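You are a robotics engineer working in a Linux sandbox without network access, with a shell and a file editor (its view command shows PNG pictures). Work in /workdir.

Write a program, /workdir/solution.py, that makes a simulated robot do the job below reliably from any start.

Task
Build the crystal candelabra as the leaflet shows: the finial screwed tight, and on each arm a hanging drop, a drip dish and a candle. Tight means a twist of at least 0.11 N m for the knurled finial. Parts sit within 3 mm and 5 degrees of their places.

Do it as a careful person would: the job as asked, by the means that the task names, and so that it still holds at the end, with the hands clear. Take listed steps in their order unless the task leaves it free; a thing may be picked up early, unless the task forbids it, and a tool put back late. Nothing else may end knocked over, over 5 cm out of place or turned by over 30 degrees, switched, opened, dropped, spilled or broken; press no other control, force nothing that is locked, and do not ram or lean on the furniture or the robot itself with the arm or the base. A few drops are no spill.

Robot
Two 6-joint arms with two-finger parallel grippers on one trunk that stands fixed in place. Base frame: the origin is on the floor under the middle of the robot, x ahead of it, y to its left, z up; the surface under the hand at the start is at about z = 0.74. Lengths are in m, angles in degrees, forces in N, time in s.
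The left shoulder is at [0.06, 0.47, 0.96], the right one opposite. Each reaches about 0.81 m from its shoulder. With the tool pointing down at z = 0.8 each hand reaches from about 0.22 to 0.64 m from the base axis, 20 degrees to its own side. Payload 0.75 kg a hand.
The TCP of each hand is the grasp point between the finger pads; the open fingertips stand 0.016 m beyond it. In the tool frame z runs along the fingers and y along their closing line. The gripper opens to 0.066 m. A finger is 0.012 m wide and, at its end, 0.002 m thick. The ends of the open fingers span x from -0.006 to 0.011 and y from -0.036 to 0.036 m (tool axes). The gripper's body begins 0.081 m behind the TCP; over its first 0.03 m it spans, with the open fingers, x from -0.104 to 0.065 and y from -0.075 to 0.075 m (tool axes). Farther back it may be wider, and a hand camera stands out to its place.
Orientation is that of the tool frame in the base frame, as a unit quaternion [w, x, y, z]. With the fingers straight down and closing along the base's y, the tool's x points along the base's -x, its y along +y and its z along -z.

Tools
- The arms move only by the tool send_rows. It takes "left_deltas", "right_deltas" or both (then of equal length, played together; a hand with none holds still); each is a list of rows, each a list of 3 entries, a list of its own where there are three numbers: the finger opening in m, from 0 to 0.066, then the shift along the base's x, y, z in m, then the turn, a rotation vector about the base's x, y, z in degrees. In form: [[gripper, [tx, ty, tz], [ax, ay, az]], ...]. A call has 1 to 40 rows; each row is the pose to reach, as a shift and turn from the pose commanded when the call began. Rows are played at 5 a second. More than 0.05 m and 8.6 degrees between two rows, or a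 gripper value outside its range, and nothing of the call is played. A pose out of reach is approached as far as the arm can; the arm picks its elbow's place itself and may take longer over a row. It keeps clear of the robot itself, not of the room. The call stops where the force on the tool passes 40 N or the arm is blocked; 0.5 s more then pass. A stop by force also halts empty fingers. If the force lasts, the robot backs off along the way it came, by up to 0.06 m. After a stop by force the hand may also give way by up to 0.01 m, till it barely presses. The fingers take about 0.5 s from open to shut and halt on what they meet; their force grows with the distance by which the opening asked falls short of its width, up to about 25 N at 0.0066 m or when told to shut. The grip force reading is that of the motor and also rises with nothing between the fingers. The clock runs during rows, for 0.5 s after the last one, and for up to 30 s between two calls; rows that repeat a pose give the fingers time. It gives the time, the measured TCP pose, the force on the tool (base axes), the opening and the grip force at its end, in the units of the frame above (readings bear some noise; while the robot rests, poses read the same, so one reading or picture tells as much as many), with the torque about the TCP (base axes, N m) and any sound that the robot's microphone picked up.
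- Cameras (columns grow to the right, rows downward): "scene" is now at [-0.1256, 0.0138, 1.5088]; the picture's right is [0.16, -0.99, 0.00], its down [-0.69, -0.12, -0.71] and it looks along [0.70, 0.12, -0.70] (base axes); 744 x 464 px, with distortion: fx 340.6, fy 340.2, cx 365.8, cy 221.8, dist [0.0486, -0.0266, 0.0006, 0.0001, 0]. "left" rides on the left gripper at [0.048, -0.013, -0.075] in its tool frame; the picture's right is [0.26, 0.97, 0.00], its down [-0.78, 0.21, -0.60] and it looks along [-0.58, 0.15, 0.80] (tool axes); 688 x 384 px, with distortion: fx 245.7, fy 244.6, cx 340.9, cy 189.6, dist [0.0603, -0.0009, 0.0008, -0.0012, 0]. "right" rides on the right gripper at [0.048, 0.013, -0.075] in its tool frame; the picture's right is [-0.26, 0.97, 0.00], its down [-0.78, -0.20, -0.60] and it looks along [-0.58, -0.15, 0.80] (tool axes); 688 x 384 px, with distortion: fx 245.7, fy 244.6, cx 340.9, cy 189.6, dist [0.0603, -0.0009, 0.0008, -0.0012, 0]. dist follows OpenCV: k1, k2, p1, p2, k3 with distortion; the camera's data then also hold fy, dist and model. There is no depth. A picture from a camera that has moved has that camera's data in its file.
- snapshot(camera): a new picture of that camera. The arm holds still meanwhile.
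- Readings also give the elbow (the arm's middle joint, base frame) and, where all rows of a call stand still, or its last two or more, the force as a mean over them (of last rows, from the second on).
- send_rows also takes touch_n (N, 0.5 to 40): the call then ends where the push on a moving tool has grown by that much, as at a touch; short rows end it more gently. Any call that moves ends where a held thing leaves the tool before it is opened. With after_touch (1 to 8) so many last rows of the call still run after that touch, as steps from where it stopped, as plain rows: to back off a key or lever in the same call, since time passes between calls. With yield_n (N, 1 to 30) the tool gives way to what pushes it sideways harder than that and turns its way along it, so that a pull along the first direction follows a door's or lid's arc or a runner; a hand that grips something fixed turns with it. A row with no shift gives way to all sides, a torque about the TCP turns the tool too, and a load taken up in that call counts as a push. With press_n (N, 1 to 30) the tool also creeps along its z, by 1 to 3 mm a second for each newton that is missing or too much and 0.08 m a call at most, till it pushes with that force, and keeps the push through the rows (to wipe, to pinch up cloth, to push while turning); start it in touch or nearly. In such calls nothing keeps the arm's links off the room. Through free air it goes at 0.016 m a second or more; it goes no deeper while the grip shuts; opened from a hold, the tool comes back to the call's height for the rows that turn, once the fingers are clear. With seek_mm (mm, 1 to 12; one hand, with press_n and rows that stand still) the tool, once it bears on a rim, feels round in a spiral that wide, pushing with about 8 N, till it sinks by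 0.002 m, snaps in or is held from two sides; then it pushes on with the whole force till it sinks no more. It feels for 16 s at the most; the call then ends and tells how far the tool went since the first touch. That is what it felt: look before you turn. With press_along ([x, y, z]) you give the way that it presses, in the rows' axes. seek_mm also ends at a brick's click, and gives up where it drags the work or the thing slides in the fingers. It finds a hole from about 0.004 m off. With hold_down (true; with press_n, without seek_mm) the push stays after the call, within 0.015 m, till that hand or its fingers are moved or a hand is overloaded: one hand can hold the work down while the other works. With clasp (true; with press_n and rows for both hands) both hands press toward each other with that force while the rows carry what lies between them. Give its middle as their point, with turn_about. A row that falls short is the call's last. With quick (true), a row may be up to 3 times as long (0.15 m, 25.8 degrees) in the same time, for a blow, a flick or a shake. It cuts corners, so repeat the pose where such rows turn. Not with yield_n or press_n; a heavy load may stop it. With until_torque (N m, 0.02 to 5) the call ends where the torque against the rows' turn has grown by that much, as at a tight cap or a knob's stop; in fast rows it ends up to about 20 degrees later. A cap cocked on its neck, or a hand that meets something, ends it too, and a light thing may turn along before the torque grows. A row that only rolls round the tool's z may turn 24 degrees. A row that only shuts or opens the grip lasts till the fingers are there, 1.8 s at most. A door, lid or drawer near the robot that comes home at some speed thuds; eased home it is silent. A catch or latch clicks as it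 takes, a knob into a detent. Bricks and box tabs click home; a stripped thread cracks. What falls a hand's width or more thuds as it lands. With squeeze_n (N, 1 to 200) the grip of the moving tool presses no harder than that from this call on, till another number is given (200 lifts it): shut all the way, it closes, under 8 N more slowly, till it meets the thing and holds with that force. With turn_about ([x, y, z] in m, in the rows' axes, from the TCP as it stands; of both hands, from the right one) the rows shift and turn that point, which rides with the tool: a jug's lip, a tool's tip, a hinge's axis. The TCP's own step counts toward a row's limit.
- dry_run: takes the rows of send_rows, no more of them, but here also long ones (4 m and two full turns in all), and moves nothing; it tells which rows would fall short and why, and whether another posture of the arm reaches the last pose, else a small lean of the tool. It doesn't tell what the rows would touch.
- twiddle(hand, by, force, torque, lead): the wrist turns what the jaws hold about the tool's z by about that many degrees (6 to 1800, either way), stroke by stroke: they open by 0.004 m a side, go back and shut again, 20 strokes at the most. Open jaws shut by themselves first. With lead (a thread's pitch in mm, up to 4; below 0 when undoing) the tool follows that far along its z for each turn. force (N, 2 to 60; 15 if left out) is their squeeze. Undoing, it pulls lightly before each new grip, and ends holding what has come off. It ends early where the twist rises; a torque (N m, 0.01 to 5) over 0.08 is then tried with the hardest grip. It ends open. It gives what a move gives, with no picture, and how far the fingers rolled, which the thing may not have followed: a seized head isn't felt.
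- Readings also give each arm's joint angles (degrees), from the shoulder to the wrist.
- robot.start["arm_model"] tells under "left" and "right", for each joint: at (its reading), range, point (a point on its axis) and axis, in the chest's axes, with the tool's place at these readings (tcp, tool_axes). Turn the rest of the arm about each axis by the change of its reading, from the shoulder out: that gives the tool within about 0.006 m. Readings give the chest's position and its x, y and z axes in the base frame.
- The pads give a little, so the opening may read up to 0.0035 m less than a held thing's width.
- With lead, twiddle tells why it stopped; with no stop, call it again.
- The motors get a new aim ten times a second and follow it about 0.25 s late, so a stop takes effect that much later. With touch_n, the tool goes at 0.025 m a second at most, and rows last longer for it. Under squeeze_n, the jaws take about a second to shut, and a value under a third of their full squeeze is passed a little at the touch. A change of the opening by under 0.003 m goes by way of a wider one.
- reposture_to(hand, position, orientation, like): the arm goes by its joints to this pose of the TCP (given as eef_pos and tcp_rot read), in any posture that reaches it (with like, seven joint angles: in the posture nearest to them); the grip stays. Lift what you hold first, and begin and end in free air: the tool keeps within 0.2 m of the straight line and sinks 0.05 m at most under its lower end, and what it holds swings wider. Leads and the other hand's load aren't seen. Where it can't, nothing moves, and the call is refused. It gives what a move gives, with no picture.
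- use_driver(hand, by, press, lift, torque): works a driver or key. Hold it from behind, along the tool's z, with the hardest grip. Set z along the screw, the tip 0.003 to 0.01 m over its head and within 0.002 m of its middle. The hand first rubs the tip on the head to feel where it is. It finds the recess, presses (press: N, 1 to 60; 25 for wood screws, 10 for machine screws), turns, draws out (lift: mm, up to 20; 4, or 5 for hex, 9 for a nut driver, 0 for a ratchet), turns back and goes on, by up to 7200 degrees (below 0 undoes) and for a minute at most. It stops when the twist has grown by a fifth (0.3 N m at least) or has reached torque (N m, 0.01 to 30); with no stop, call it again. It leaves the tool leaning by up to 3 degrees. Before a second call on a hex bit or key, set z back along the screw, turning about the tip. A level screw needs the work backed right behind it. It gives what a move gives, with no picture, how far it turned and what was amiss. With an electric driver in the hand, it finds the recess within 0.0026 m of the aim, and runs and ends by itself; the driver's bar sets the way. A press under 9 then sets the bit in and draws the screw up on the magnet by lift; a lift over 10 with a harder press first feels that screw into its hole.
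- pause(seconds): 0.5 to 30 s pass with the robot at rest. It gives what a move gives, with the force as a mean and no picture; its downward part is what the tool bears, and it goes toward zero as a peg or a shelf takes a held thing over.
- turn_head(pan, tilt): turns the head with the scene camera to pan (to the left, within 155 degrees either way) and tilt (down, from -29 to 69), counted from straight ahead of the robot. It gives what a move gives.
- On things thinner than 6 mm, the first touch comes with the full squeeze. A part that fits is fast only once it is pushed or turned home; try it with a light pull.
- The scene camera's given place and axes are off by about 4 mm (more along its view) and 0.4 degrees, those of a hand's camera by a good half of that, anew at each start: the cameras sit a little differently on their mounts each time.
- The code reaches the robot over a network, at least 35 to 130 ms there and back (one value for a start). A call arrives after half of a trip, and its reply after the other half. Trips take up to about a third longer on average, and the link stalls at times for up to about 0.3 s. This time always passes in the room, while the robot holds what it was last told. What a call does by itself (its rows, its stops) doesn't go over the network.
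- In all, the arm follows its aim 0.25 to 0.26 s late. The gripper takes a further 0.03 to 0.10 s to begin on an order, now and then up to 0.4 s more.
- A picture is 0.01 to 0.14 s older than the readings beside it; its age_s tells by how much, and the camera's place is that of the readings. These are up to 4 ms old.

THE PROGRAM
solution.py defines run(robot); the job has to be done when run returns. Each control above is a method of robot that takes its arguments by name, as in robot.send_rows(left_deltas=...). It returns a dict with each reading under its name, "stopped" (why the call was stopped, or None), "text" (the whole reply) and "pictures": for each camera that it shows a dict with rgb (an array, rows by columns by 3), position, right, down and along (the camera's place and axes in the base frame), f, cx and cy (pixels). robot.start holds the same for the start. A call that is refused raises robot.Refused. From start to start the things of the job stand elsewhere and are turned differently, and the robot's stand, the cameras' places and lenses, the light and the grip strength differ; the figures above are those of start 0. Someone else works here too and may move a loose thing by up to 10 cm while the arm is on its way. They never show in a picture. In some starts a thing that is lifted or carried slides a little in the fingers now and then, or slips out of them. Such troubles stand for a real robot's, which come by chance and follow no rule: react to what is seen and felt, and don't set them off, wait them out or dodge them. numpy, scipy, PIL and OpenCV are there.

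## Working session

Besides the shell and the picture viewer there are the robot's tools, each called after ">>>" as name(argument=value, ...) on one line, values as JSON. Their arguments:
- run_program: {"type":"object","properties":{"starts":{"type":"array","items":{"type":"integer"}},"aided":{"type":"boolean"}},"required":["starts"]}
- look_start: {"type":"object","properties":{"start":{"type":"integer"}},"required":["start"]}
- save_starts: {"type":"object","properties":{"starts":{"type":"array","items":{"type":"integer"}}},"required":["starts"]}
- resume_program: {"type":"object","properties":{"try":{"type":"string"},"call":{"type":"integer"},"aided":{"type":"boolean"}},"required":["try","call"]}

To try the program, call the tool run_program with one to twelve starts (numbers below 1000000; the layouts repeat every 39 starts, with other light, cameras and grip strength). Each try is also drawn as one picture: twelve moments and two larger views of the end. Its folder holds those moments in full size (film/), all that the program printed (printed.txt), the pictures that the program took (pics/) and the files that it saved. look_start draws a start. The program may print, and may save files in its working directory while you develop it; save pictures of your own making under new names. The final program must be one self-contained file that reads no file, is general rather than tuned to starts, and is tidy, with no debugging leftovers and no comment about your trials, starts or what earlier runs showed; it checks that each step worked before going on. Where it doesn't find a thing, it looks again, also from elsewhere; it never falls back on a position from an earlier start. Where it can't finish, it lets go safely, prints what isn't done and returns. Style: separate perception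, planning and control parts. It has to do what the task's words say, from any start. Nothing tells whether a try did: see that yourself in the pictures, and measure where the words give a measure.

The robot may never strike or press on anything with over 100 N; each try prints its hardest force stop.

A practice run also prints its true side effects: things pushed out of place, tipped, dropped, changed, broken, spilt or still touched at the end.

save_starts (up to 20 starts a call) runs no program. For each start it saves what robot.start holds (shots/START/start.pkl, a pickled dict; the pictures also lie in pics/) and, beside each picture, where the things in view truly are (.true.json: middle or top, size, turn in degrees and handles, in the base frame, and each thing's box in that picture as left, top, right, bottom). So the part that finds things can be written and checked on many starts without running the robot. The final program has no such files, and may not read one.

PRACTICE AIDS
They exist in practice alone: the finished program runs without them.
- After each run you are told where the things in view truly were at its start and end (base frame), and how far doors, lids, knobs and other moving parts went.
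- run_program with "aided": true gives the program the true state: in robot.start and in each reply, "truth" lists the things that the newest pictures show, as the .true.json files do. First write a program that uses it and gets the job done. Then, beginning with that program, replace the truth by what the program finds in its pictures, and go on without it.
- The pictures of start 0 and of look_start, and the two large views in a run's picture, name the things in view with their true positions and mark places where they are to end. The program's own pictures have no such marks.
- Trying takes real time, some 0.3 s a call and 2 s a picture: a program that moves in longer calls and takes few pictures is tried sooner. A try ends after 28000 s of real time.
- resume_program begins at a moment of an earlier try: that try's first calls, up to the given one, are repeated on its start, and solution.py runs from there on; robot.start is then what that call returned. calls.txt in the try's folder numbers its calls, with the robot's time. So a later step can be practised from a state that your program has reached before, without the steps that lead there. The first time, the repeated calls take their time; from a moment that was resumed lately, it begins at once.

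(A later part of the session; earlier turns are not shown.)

View /tmp/a.png

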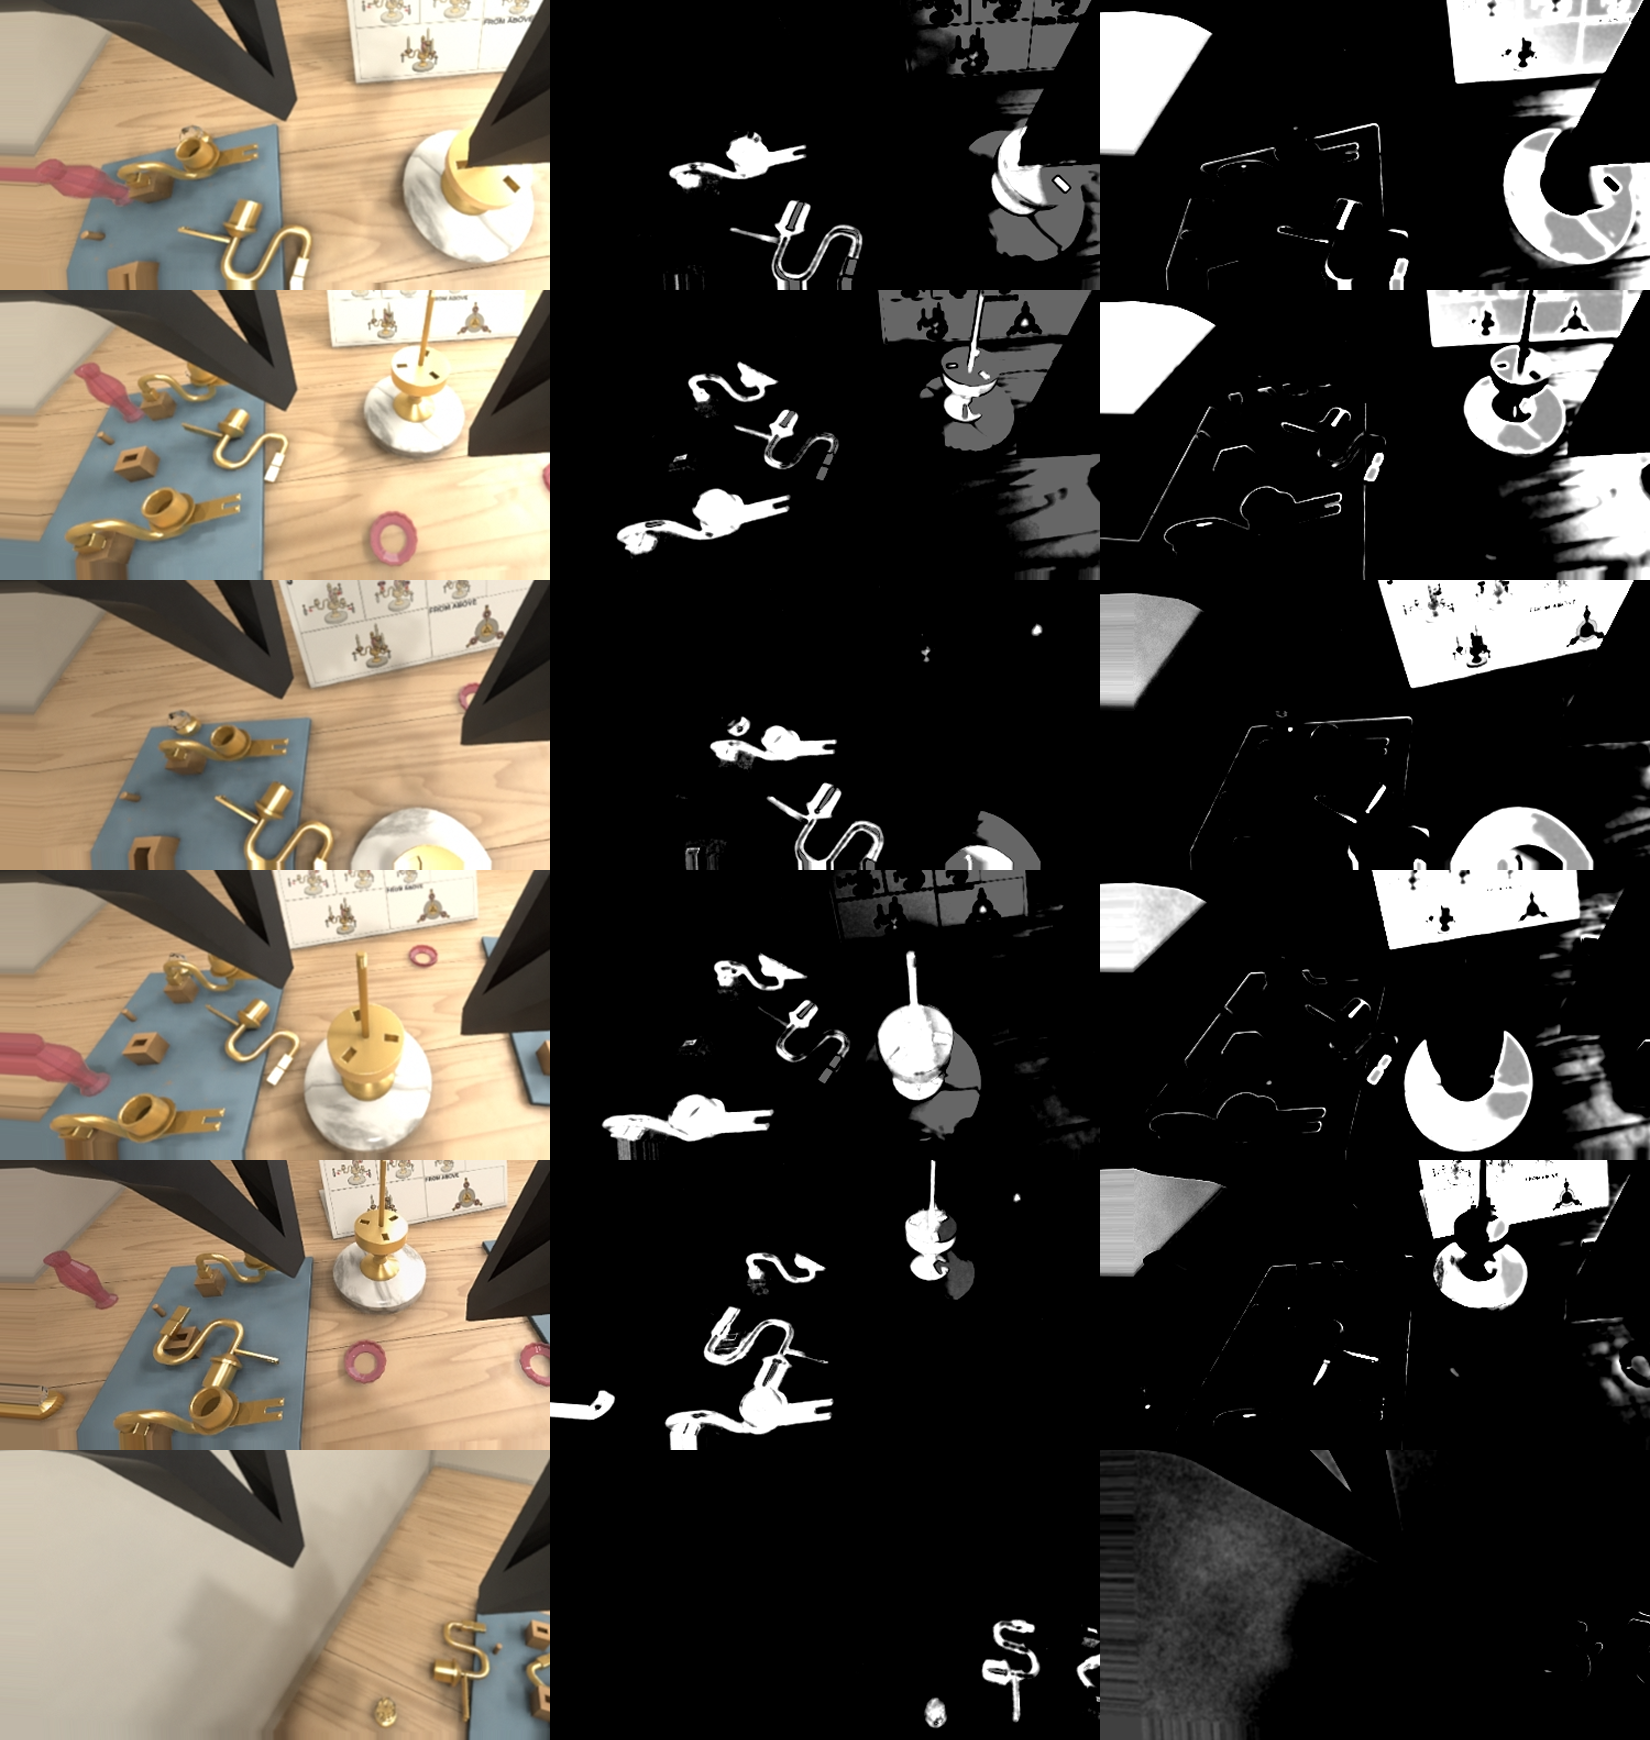

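```bash
cd /workdir && ls -la . src dev runs && wc -l src/*.py dev/*.py
```

```text
.:
total 108
drwxr-xr-x  8 agent agent  4096 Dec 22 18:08 .
drwxr-xr-x 22 root  root   4096 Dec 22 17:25 ..
drwxr-xr-x  2 agent agent  4096 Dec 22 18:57 dev
drwxr-xr-x  2 agent agent  4096 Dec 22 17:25 pics
drwxr-xr-x 32 agent agent  4096 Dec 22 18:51 runs
drwxr-xr-x 41 agent agent  4096 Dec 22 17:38 shots
-rw-r--r--  1 agent agent 72484 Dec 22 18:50 solution.py
drwxr-xr-x  2 agent agent  4096 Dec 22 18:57 src
drwxr-xr-x  3 agent agent  4096 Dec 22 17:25 start0

dev:
total 628
drwxr-xr-x 2 agent agent   4096 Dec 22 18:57 .
drwxr-xr-x 8 agent agent   4096 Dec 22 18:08 ..
-rw-r--r-- 1 agent agent  45718 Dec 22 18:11 ba.pkl
-rw-r--r-- 1 agent agent   6033 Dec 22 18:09 ba.py
-rw-r--r-- 1 agent agent   1946 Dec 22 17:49 base0.py
-rw-r--r-- 1 agent agent    279 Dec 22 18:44 build.py
-rw-r--r-- 1 agent agent   5323 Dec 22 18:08 cal.py
-rw-r--r-- 1 agent agent    697 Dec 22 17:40 cam0.py
-rw-r--r-- 1 agent agent    931 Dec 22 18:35 colplot.py
-rw-r--r-- 1 agent agent 291250 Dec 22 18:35 colstat.pkl
-rw-r--r-- 1 agent agent   1720 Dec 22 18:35 colstat.py
-rw-r--r-- 1 agent agent    557 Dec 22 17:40 e1.py
-rw-r--r-- 1 agent agent   1734 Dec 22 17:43 e2.py
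-rw-r--r-- 1 agent agent   2113 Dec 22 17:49 e3.py
-rw-r--r-- 1 agent agent    530 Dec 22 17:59 e4.py
-rw-r--r-- 1 agent agent   1551 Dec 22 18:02 e5.py
-rw-r--r-- 1 agent agent   1527 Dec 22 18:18 e6.py
-rw-r--r-- 1 agent agent   1085 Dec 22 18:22 e7.py
-rw-r--r-- 1 agent agent    672 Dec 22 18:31 e8.py
-rw-r--r-- 1 agent agent   2301 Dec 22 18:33 feas.py
-rw-r--r-- 1 agent agent   4177 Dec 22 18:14 fing.py
-rw-r--r-- 1 agent agent   1925 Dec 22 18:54 fr.py
-rw-r--r-- 1 agent agent   1929 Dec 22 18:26 hull.py
-rw-r--r-- 1 agent agent   1406 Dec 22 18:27 hull2.py
-rw-r--r-- 1 agent agent   1483 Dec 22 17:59 jarm.py
-rw-r--r-- 1 agent agent  55461 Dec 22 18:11 kerr.pkl
-rw-r--r-- 1 agent agent   1332 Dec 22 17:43 kin0.py
-rw-r--r-- 1 agent agent    698 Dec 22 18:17 lay.py
-rw-r--r-- 1 agent agent   1716 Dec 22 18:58 lib.py
-rw-r--r-- 1 agent agent    787 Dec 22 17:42 mont.py
-rw-r--r-- 1 agent agent   4419 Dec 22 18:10 pm.py
-rw-r--r-- 1 agent agent    311 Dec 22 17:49 rec.py
-rw-r--r-- 1 agent agent   2172 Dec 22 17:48 sfm.py
-rw-r--r-- 1 agent agent   2732 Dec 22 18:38 t1.py
-rw-r--r-- 1 agent agent    530 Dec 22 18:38 t2.py
-rw-r--r-- 1 agent agent   2851 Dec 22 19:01 t3.py
-rw-r--r-- 1 agent agent   1128 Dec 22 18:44 tail.py
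-rw-r--r-- 1 agent agent    623 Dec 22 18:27 top.py
-rw-r--r-- 1 agent agent  69636 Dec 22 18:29 truecams.pkl
-rw-r--r-- 1 agent agent   1795 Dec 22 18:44 x1.py
-rw-r--r-- 1 agent agent   1840 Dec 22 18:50 x2.py

runs:
total 128
drwxr-xr-x 32 agent agent 4096 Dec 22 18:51 .
drwxr-xr-x  8 agent agent 4096 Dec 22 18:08 ..
drwxr-xr-x  3 agent agent 4096 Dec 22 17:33 002_start1
drwxr-xr-x  4 agent agent 4096 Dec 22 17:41 004_start11
drwxr-xr-x  4 agent agent 4096 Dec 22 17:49 005_start11
drwxr-xr-x  4 agent agent 4096 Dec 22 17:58 006_start0
drwxr-xr-x  4 agent agent 4096 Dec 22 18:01 007_start1
drwxr-xr-x  4 agent agent 4096 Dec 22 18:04 008_start12
drwxr-xr-x  4 agent agent 4096 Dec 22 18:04 008_start16
drwxr-xr-x  4 agent agent 4096 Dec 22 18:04 008_start24
drwxr-xr-x  4 agent agent 4096 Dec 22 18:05 008_start28
drwxr-xr-x  4 agent agent 4096 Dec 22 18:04 008_start3
drwxr-xr-x  4 agent agent 4096 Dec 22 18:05 008_start31
drwxr-xr-x  4 agent agent 4096 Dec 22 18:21 009_start11
drwxr-xr-x  4 agent agent 4096 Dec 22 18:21 009_start30
drwxr-xr-x  4 agent agent 4096 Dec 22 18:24 010_start11
drwxr-xr-x  4 agent agent 4096 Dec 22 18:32 011_start11
drwxr-xr-x  4 agent agent 4096 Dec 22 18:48 012_start0
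drwxr-xr-x  4 agent agent 4096 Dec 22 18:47 012_start13
drwxr-xr-x  4 agent agent 4096 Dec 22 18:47 012_start17
drwxr-xr-x  4 agent agent 4096 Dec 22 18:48 012_start2
drwxr-xr-x  4 agent agent 4096 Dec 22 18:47 012_start20
drwxr-xr-x  4 agent agent 4096 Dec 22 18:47 012_start22
drwxr-xr-x  4 agent agent 4096 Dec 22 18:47 012_start27
drwxr-xr-x  4 agent agent 4096 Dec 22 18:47 012_start33
drwxr-xr-x  4 agent agent 4096 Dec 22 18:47 012_start36
drwxr-xr-x  4 agent agent 4096 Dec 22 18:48 012_start4
drwxr-xr-x  4 agent agent 4096 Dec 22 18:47 012_start6
drwxr-xr-x  4 agent agent 4096 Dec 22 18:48 012_start9
drwxr-xr-x  4 agent agent 4096 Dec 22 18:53 013_start0
drwxr-xr-x  4 agent agent 4096 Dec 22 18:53 013_start2
drwxr-xr-x  4 agent agent 4096 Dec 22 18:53 013_start4

src:
total 108
drwxr-xr-x 2 agent agent  4096 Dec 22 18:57 .
drwxr-xr-x 8 agent agent  4096 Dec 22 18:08 ..
-rw-r--r-- 1 agent agent   600 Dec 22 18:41 00_head.py
-rw-r--r-- 1 agent agent  5917 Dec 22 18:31 10_geometry.py
-rw-r--r-- 1 agent agent 14600 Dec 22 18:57 20_models.py
-rw-r--r-- 1 agent agent 16928 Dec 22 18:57 30_pictures.py
-rw-r--r-- 1 agent agent 13174 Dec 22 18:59 32_world.py
-rw-r--r-- 1 agent agent 10828 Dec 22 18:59 40_finding.py
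-rw-r--r-- 1 agent agent 15029 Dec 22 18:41 50_planning.py
-rw-r--r-- 1 agent agent  7774 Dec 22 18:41 60_control.py
    17 src/00_head.py
   151 src/10_geometry.py
   294 src/20_models.py
   291 src/30_pictures.py
   259 src/32_world.py
   192 src/40_finding.py
   264 src/50_planning.py
   152 src/60_control.py
    91 dev/ba.py
    31 dev/base0.py
     4 dev/build.py
    87 dev/cal.py
    13 dev/cam0.py
    19 dev/colplot.py
    26 dev/colstat.py
    10 dev/e1.py
    28 dev/e2.py
    34 dev/e3.py
    14 dev/e4.py
    31 dev/e5.py
    25 dev/e6.py
    18 dev/e7.py
    14 dev/e8.py
    42 dev/feas.py
    53 dev/fing.py
    38 dev/fr.py
    29 dev/hull.py
    20 dev/hull2.py
    25 dev/jarm.py
    21 dev/kin0.py
     9 dev/lay.py
    30 dev/lib.py
    16 dev/mont.py
    54 dev/pm.py
     7 dev/rec.py
    36 dev/sfm.py
    33 dev/t1.py
     9 dev/t2.py
    46 dev/t3.py
    26 dev/tail.py
    10 dev/top.py
    37 dev/x1.py
    30 dev/x2.py
  2636 total
```

```bash
cd /workdir && cat src/00_head.py src/10_geometry.py src/20_models.py
```

```text
"""Builds the crystal candelabra with two arms, three cameras and 3-D models of the parts.

The file has four parts: shared geometry, perception, planning and control, and ends with the job itself.
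Lengths are in metres and angles in degrees, except in the part drawings, which are in millimetres.
"""
import itertools
from dataclasses import dataclass, field
from functools import cached_property

import cv2
import numpy as np
from scipy import ndimage
from scipy.linalg import block_diag
from scipy.sparse.csgraph import dijkstra
from scipy.spatial.transform import Rotation

cv2.setNumThreads(1)


# ======================================================================================================================
# Geometry
# ======================================================================================================================

MM = 0.001
X, Y, Z = np.eye(3)


def unit(v):
    v = np.asarray(v, float)
    return v / np.maximum(np.linalg.norm(v, axis=-1, keepdims=True), 1e-12)


def length(v):
    return float(np.linalg.norm(v))


def rotation(vector):
    """The matrix of a rotation vector in radians."""
    return cv2.Rodrigues(np.asarray(vector, float))[0]


def rotation_vector(matrix):
    return Rotation.from_matrix(matrix).as_rotvec()


def about(axis, degrees):
    return rotation(np.asarray(axis) * np.radians(degrees))


def pose(position=(0, 0, 0), turn=np.eye(3)):
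    """A 4 x 4 frame, or an array of them."""
    frame = np.zeros(np.broadcast_shapes(np.shape(position)[:-1], np.shape(turn)[:-2]) + (4, 4))
    frame[..., :3, :3], frame[..., :3, 3], frame[..., 3, 3] = turn, position, 1
    return frame


def inverse(frame):
    back = np.swapaxes(frame[..., :3, :3], -1, -2)
    return pose(-(back @ frame[..., :3, 3:])[..., 0], back)


def apply(frame, points):
    """Points carried by a frame; an array of frames gives one set of points for each."""
    shift = frame[:3, 3] if frame.ndim == 2 else frame[..., None, :3, 3]
    return np.asarray(points) @ np.swapaxes(frame[..., :3, :3], -1, -2) + shift


def shifted(frame, shift):
    return pose(frame[..., :3, 3] + shift, frame[..., :3, :3])


def nudged(frame, step):
    """The frame moved by step[:3] and turned about its own origin by step[3:] (radians), both in the parent's axes."""
    return pose(frame[:3, 3] + step[:3], rotation(step[3:]) @ frame[:3, :3])


def difference(frame, reference):
    """The step that nudges the reference onto the frame."""
    return np.r_[frame[:3, 3] - reference[:3, 3], rotation_vector(frame[:3, :3] @ reference[:3, :3].T)]


def turned_about(frame, turn, point):
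    return pose(point + turn @ (frame[:3, 3] - point), turn @ frame[:3, :3])


def angle_between(a, b):
    return float(np.degrees(np.arccos(np.clip(unit(a) @ unit(b), -1, 1))))


def aligning(a, b):
    """The smallest rotation that takes direction a to direction b."""
    axis = np.cross(a, b)
    if length(axis) < 1e-9:
        axis = np.cross(a, X if abs(unit(a)[0]) < 0.9 else Y)
    return about(unit(axis), angle_between(a, b))


def heading(v):
    return float(np.degrees(np.arctan2(v[1], v[0])))


def wrapped(degrees, period=360):
    return (degrees + period / 2) % period - period / 2


def skew(v):
    return np.array([[0, -v[2], v[1]], [v[2], 0, -v[0]], [-v[1], v[0], 0]])


class Mesh:
    """Triangles with outward normals and their edges, from pieces of (vertices in mm, faces, material)."""

    def __init__(self, *pieces):
        starts = np.cumsum([0] + [len(piece[0]) for piece in pieces])
        self.vertices = np.vstack([piece[0] for piece in pieces]) * MM
        self.faces = np.vstack([piece[1] + start for piece, start in zip(pieces, starts)])
        self.material = np.concatenate([np.full(len(piece[1]), piece[2]) for piece in pieces])
        corners = self.vertices[self.faces]
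        self.normals = unit(np.cross(corners[:, 1] - corners[:, 0], corners[:, 2] - corners[:, 0]))
        self.offsets = (self.normals * corners[:, 0]).sum(1)
        sides = np.sort(self.faces[:, [0, 1, 1, 2, 2, 0]].reshape(-1, 2), axis=1)
        order = np.lexsort(sides.T)
        shared = np.flatnonzero((sides[order[1:]] == sides[order[:-1]]).all(1))
        self.edges = sides[order[shared]]
        self.beside = np.c_[order[shared], order[shared + 1]] // 3
        self.sharp = (self.normals[self.beside[:, 0]] * self.normals[self.beside[:, 1]]).sum(1) < 0.5
        self.middle = (self.vertices.min(0) + self.vertices.max(0)) / 2
        self.radius = np.linalg.norm(self.vertices - self.middle, axis=1).max()


def skin(rings, material):
    """A surface over closed rings of points; the rings run anticlockwise about the way from one to the next."""
    rings = np.asarray(rings, float)
    count, size = rings.shape[:2]
    index = np.arange(count * size).reshape(count, size)
    a, b = index[:-1], np.roll(index[:-1], -1, axis=1)
    c, d = np.roll(index[1:], -1, axis=1), index[1:]
    faces = np.r_[np.stack([a, b, c], -1).reshape(-1, 3), np.stack([a, c, d], -1).reshape(-1, 3)]
    return rings.reshape(-1, 3), faces, material


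def lathe(profile, material, at=(0, 0, 0), sides=24):
    """A body turned about z; the profile of (radius, z) goes up the outside."""
    turns = np.linspace(0, 2 * np.pi, sides, endpoint=False)
    grow = 2 / (1 + np.cos(np.pi / sides))
    rings = [np.c_[grow * max(r, 0.01) * np.cos(turns), grow * max(r, 0.01) * np.sin(turns), np.full(sides, z)]
             for r, z in profile]
    return skin(np.array(rings) + at, material)


def slab(profile, material, at=(0, 0, 0), turn=0):
    """Like a lathe with a rectangular section; the profile holds (half length, half width, z)."""
    rings = [[(a, b, z), (-a, b, z), (-a, -b, z), (a, -b, z)] for a, b, z in np.maximum(profile, [0.01, 0.01, -1e3])]
    return skin((np.array(rings) + at) @ about(Z, turn).T, material)


def box(xs, ys, zs, material):
    a, b = (xs[1] - xs[0]) / 2, (ys[1] - ys[0]) / 2
    return slab([(0, 0, zs[0]), (a, b, zs[0]), (a, b, zs[1]), (0, 0, zs[1])], material, (np.mean(xs), np.mean(ys), 0))


def tube(path, radius, material, sides=10):
    """A round tube along a path of (x, z) points."""
    middle = np.insert(np.asarray(path, float), 1, 0, axis=1)
    across = np.cross(Y, unit(np.gradient(middle, axis=0)))
    turns = np.linspace(0, 2 * np.pi, sides, endpoint=False)[:, None]
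    radius = radius * 2 / (1 + np.cos(np.pi / sides))
    return skin([p + radius * (np.cos(turns) * n + np.sin(turns) * Y) for p, n in zip(middle, across)], material)


# ======================================================================================================================
# Models of the parts
# ======================================================================================================================

TABLE = 0.74
BOARD_TOP = TABLE + 0.014
BRASS, PINK, BLUE, OAK, CREAM, MARBLE, GLASS, SHADE = range(8)
PAD = np.array([0.0035, 0, 0.008])  # where a gripped spot lies in the tool frame


@dataclass
class Grasp:
    frame: np.ndarray  # the tool in the part's frame
    width: float
    cost: float

    @property
    def opening(self):
        return min(self.width + 0.018, 0.066)


def grasps_at(spot, width, leans, cost=0.0, axis=Z, turns=(0,), depth=0.0):
    """Grasps across a stretch of a part; a lean of 0 comes down its axis and a turn of 0 closes along y."""
    found = []
    for lean, turn, roll in itertools.product(leans, turns, (0, 180)):
        tool = aligning(Z, axis) @ about(Z, turn) @ about(Y, 180 - lean) @ about(Z, roll)
        found.append(Grasp(pose(np.array(spot) * MM - tool @ (PAD + depth * MM * Z), tool), width * MM, cost))
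    return found


@dataclass(eq=False)
class Kind:
    name: str
    mesh: Mesh
    round: bool = True
    count: int = 1
    lying: float = 90  # the tilt of a round part that has fallen over
    holds: list = field(default_factory=list)

    @property
    def material(self):
        return self.mesh.material[0]

    @cached_property
    def grasps(self):
        """The holds in which only the pads touch the part."""
        def gap(grasp, opening, back):
            spheres = hand_spheres(opening)
            return (self.distance(apply(grasp.frame, spheres[:, :3] - back * Z)) - spheres[:, 3]).min()
        return [grasp for grasp in self.holds if gap(grasp, grasp.width, 0) > -0.0025
                and min(gap(grasp, grasp.opening, back) for back in (0, 0.012, 0.025, 0.04)) > 0.002]

    @cached_property
    def partners(self):
        """For each two grasps, whether they are likely to leave each other room in a hand-over."""
        frames = np.array([grasp.frame for grasp in self.grasps])
        ways, pads = frames[:, :3, 2], apply(frames, PAD[None])[:, 0]
        if self.round:
            leans = np.arccos(np.clip(ways[:, 2], -1, 1))
            facing = np.cos(leans[:, None] + leans)
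        else:
            facing = ways @ ways.T
        apart = np.linalg.norm(pads[:, None] - pads, axis=-1)
        return facing < np.where(apart > 0.018, 0.1, -0.45)

    @cached_property
    def core(self):
        """Points just inside the part, where it has its main colour."""
        points, materials, normals = self.surface
        points = (points - 0.0015 * normals)[materials == self.material]
        points = points[np.unique(np.floor(points / 0.008), axis=0, return_index=True)[1]]
        return points[::1 + len(points) // 90]

    @cached_property
    def resting_turns(self):
        """Ways in which the part may lie about."""
        if not self.round:
            return Rotation.random(2500, random_state=0).as_matrix()
        tilts = turns_about(0, np.array([0, 15, 30, 180] if self.lying == 180 else [0, self.lying, 180]))
        headings = turns_about(2, np.arange(0, 360, 20))
        return (headings[:, None, None] @ tilts[:, None] @ headings[::3]).reshape(-1, 3, 3)

    @property
    def wobble(self):
        """How much a search may turn the part about the room's axes, in radians."""
        return [0.15] * 3 if not self.round or self.lying == 180 else [0, 0, 0.25]

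    @cached_property
    def surface(self):
        """Points strewn densely over the surface, with the material and the normal at each."""
        corners = self.mesh.vertices[self.mesh.faces]
        area = np.linalg.norm(np.cross(corners[:, 1] - corners[:, 0], corners[:, 2] - corners[:, 0]), axis=1) / 2
        random = np.random.default_rng(0)
        faces = random.choice(len(area), int(2.5 * area.sum() / self.cell ** 2), p=area / area.sum())
        points = np.einsum("nk,nki->ni", random.dirichlet(np.ones(3), len(faces)), corners[faces])
        return points, self.mesh.material[faces], self.mesh.normals[faces]

    @property
    def cell(self):
        return 0.0015 if self.mesh.radius < 0.1 else 0.003

    @cached_property
    def shell(self):
        """A few surface points that stand for the part where it moves."""
        points = self.surface[0]
        return points[np.unique(np.floor(points / 0.011), axis=0, return_index=True)[1]]

    @cached_property
    def distances(self):
        points = self.surface[0]
        corner = points.min(0) - 0.012
        cells = tuple(np.rint((points - corner) / self.cell).astype(int).T)
        nearest = np.full(np.rint((points.max(0) + 0.012 - corner) / self.cell).astype(int) + 1, -1, np.int32)
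        nearest[cells] = np.arange(len(points))
        hits = nearest[tuple(ndimage.distance_transform_edt(nearest < 0, return_distances=False, return_indices=True))]
        centres = np.moveaxis(np.indices(nearest.shape, np.float32), 0, -1) * self.cell + corner.astype(np.float32)
        gap = np.linalg.norm(centres - points.astype(np.float32)[hits], axis=-1)
        return corner, np.where(ndimage.binary_fill_holes(nearest >= 0) & (nearest < 0), -gap, gap)

    def distance(self, points):
        """The distance from the part to points in its frame; an underestimate far away."""
        corner, grid = self.distances
        place = (points - corner) / self.cell
        inside = np.clip(place, 0, np.array(grid.shape) - 1)
        near = grid[tuple(np.moveaxis(np.rint(inside).astype(int), -1, 0))]
        beyond = np.linalg.norm(place - inside, axis=-1) * self.cell
        return np.where(beyond > 0, np.hypot(near, beyond), near)


def fork():
    outline = [(81, -10), (138.2, -10), (138.2, -2.7), (121.7, -2.7), (121.7, 2.7), (138.2, 2.7), (138.2, 10), (81, 10)]
    vertices, faces, _ = skin([[(x, y, z) for x, y in outline] for z in (17.4, 20.3)], BRASS)
    lid = np.array([(0, 1, 2), (0, 2, 3), (0, 3, 4), (0, 4, 7), (4, 5, 6), (4, 6, 7)])
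    return vertices, np.r_[faces, lid[:, ::-1], lid + 8], BRASS


def board(*blocks):
    return Mesh(box((-120, 120), (-160, 160), (0, 14), BLUE),
                *[box((x - half, x + half), (y - half, y + half), (13, top), OAK) for x, y, half, top in blocks])


LEANS = range(0, 181, 15)
SIDEWAYS = range(30, 151, 15)
ALL_ROUND = range(0, 360, 30)

STAND = Kind("stand", Mesh(
    lathe([(0, 0), (80, 0), (80, 22.7), (74.9, 26.2), (0, 26.2)], MARBLE, sides=48),
    lathe([(33.4, 25), (33.4, 29.9), (10.9, 47.3), (8.9, 54.9), (15.6, 67), (9, 79.8), (12.2, 85.7), (33.7, 90.8),
           (39.8, 97.1), (39.8, 119), (0, 119)], BRASS, sides=36),
    lathe([(3.7, 118), (3.7, 235), (0, 235)], BRASS, sides=12),
    *[slab([(7.1, 4, 118.5), (7.1, 4, 119.05), (0, 0, 119.05)], SHADE, (26, 0, 0), turn) for turn in (0, 120, 240)]),
    round=False)
COLUMN = Kind("column", Mesh(
    lathe([(4.6, 0), (12.8, 0), (13.8, 5.1), (9, 14.8), (9.2, 31.5), (16.5, 57.6), (16.5, 71.1), (9.4, 92), (11.9, 105),
           (4.6, 105), (4.6, 0)], PINK)),
    holds=grasps_at((0, 0, 64), 33, LEANS) + grasps_at((0, 0, 23), 18, range(60, 121, 15), 1.0))
FINIAL = Kind("finial", Mesh(
    lathe([(0, 0), (13.2, 0), (13.2, 15.8), (7.8, 19.8), (0, 19.8)], BRASS),
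    lathe([(7.8, 19.8), (14, 30), (11, 39), (0, 50)], GLASS, sides=12)),
    holds=grasps_at((0, 0, 9.5), 26.4, LEANS) + grasps_at((0, 0, 30), 27, SIDEWAYS, 2.0))
ARM = Kind("arm", Mesh(
    box((-7.1, 7.1), (-3.3, 3.3), (-19, 0), BRASS),
    box((-6.7, 6.7), (-5.8, 5.8), (0, 19), BRASS),
    tube([(0, 18), (0.3, 34.2), (5.5, 42.1), (18.6, 44.1), (29.7, 41), (35.5, 33.2), (40.7, -1.9), (45.5, -8.8),
          (53.3, -12.5), (68, -12.4), (76.1, -7.5), (80, 0.1), (80.2, 24.6)], 4.8, BRASS),
    lathe([(0, 23.6), (6, 23.6), (19, 32.8), (19, 35.5), (14.5, 35.5), (13.5, 61.4), (11.2, 61.4), (11.2, 39.3),
           (0, 39.3)], BRASS, (80.2, 0, 0)),
    fork()), round=False, count=3,
    holds=grasps_at((80.2, 0, 50), 28, range(0, 136, 15), 0.5, turns=ALL_ROUND)
    + grasps_at((37, 0, 24), 9.6, range(0, 136, 15), 1.0, axis=(-0.15, 0, 1), turns=ALL_ROUND)
    + grasps_at((0, 0, 12), 11.6, range(0, 136, 15), 1.0, turns=(0, 90, 180, 270)))
DROP = Kind("drop", Mesh(
    lathe([(0, 65.1), (2.1, 65.1), (7.4, 66.9), (7.4, 78), (5.6, 80), (0, 80)], BRASS, sides=16),
    lathe([(1.4, 47), (1.4, 66)], BRASS, sides=10),
    lathe([(0, 0), (9, 14), (9, 30), (3, 48), (0, 48)], GLASS, sides=12)), count=3,
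    holds=grasps_at((0, 0, 73), 14.8, range(0, 136, 15), depth=2) + grasps_at((0, 0, 24), 18, range(60, 181, 15), 1.0))
DISH = Kind("dish", Mesh(
    lathe([(14.8, 0), (19, 0), (26.8, 5.1), (27.5, 14), (25.5, 14), (24.4, 7.8), (14.8, 2.8), (14.8, 0)], PINK, sides=32)),
    count=3, lying=180, holds=grasps_at((0, 0, 10), 54.5, LEANS))
CANDLE = Kind("candle", Mesh(lathe([(0, 0), (10.8, 0), (9.2, 112.9), (3, 121.9), (0, 121.9)], CREAM)), count=3,
              holds=grasps_at((0, 0, 95), 19, range(0, 121, 15), 0.3) + grasps_at((0, 0, 60), 20, SIDEWAYS)
              + grasps_at((0, 0, 25), 21, range(60, 181, 15), 0.5))
ARM_BOARD = Kind("arm board", board(*[(-30, y, 13.9, 48.7) for y in (-100, 0, 100)]), round=False)
CANDLE_BOARD = Kind("candle board", board(*[(x, -110, 15.9, 48.7) for x in (-80, 0, 80)],
                                          *[(x, 100, 17.2, 34.7) for x in (-80, 0, 80)]), round=False)

PARTS = (COLUMN, FINIAL, ARM, DROP, DISH, CANDLE)
HOLDERS = {ARM: [pose((-0.03, y, 0.0487), about(Y, 3)) for y in (-0.1, 0, 0.1)],
           DROP: [pose((x, -0.11, 0.014)) for x in (-0.08, 0, 0.08)],
           CANDLE: [pose((x, 0.1, 0.014)) for x in (-0.08, 0, 0.08)]}

# Where the parts belong: column, finial and arms in the stand's frame, the others in their arm's.
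SOCKETS = [pose(turn=about(Z, turn)) @ pose((0.026, 0, 0.119)) for turn in (0, 120, 240)]
SEATS = {COLUMN: pose((0, 0, 0.119)), FINIAL: pose((0, 0, 0.224)), DROP: pose((0.125, 0, -0.045)),
         DISH: pose((0.0802, 0, 0.0355)), CANDLE: pose((0.0802, 0, 0.0393))}
# The way to the seat, as offsets from it: where the part waits, and where it is about to meet its counterpart.
WAYS_IN = {COLUMN: [(0, 0, 0.131), (0, 0, 0.119)], FINIAL: [(0, 0, 0.026), (0, 0, 0.014)],
           ARM: [(0, 0, 0.036), (0, 0, 0.022)], DROP: [(0.031, 0, 0.009), (0.019, 0, 0.009), (0, 0, 0.009)],
           DISH: [(0, 0, 0.043), (0, 0, 0.029)], CANDLE: [(0, 0, 0.039), (0, 0, 0.025)]}


# ======================================================================================================================
# Model of the robot
# ======================================================================================================================

SIDES = ("left", "right")
JOINT_LOW = np.array([-120, -100, 17, -170, 22, -170])
JOINT_HIGH = np.array([120, 66, 160, 170, 115, 170])
UPPER_ARM, FOREARM, HAND = np.array([0.06, 0, 0.3]), 0.3, 0.2
STRETCHED = 17  # the elbow reads about 11 degrees when the arm is straight
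FINGER_TIP = 0.0143


def shoulder(side):
    return np.array([0.06, 0.47 if side == "left" else -0.47, 0.96])


def handedness(side):
    return -1 if side == "left" else 1


def turns_about(axis, degrees):
    """Rotation matrices about axis 0, 1 or 2 for an array of angles."""
    c, s = np.cos(np.radians(degrees)), np.sin(np.radians(degrees))
    i, j = (axis + 1) % 3, (axis + 2) % 3
    matrix = np.zeros(np.shape(degrees) + (3, 3))
    matrix[..., axis, axis] = 1
    matrix[..., i, i], matrix[..., i, j], matrix[..., j, i], matrix[..., j, j] = c, -s, s, c
    return matrix


def linkage(side, joints):
    """The tool frames and the elbows for an array of six joint angles each."""
    q = np.moveaxis(np.asarray(joints, float), -1, 0)
    sign = handedness(side)
    upper = turns_about(2, sign * q[0]) @ turns_about(1, q[1])
    lower = upper @ turns_about(1, q[2] - 90)
    tool = lower @ turns_about(0, sign * q[3]) @ turns_about(1, q[4]) @ turns_about(0, sign * q[5]) @ turns_about(1, 90)
    elbow = shoulder(side) + upper @ UPPER_ARM
    return pose(elbow + FOREARM * lower[..., 0] + HAND * tool[..., 2], tool), elbow


def forward(side, joints):
    return linkage(side, joints)[0]


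def joints_for(side, tools):
    """The joint angles for an array of tool frames, and by how many degrees they keep within their limits."""
    wrist = tools[..., :3, 3] - HAND * tools[..., :3, 2] - shoulder(side)
    upper, crook = length(UPPER_ARM), np.degrees(np.arctan2(UPPER_ARM[0], UPPER_ARM[2]))
    reach = np.linalg.norm(wrist, axis=-1)
    arc = lambda cosine: np.degrees(np.arccos(np.clip(cosine, -1, 1)))
    swing = np.degrees(np.arctan2(wrist[..., 1], wrist[..., 0]))
    lift = arc(wrist[..., 2] / reach) - arc((upper ** 2 + reach ** 2 - FOREARM ** 2) / (2 * upper * reach)) - crook
    bend = 180 + crook - arc((upper ** 2 + FOREARM ** 2 - reach ** 2) / (2 * upper * FOREARM))
    rest = np.swapaxes(turns_about(2, swing) @ turns_about(1, lift + bend - 90), -1, -2) @ tools[..., :3, :3]
    twist = np.degrees(np.arctan2(rest[..., 1, 2], -rest[..., 2, 2]))
    roll = np.degrees(np.arctan2(rest[..., 0, 1], -rest[..., 0, 0]))
    sign = handedness(side)
    joints = np.stack([sign * swing, lift, bend, sign * twist, arc(rest[..., 0, 2]), sign * roll], -1)
    return joints, joint_room(joints)


def joint_room(joints):
    return np.minimum(joints - JOINT_LOW, JOINT_HIGH - joints).min(-1)


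def finger_section(z):
    """The least and greatest x and y of a finger at the tool's z; y counts outward from the jaw's opening."""
    back = np.minimum((FINGER_TIP - z) / 0.07, 1)
    return tuple(MM * (tip + back * (root - tip)) for tip, root in ((-1, -25), (9, 23), (0, 6.5), (2, 31)))


def finger_spheres():
    spheres = []
    for z in np.array([13.5, 9, 3, -4, -12, -21, -32, -45, -60]) * MM:
        x0, x1, y0, y1 = finger_section(z)
        radius = (y1 - y0) / 2
        spheres += [(x, y0 + radius, z, radius + 0.02 * (FINGER_TIP - z)) for x in np.linspace(x0 + radius, x1 - radius, 3)]
    return np.array(spheres)


FINGER = finger_spheres()
HOUSING = MM * np.array([(x, y, -94, 25) for x in (-11, 11) for y in (-56, -28, 0, 28, 56)]
                        + [(48, -10, -86, 20), (48, 10, -86, 20), (-48, 0, -122, 25), (-87, 0, -117, 37),
                           (0, 0, -135, 36), (0, 0, -168, 36), (0, 0, -200, 38)])


def hand_spheres(opening):
    """Spheres (x, y, z, radius) that cover the gripper, in the tool frame; the fingers' come first."""
    finger = FINGER + [0, opening / 2, 0, 0]
    return np.r_[finger, finger * [1, -1, 1, 1], HOUSING]
```

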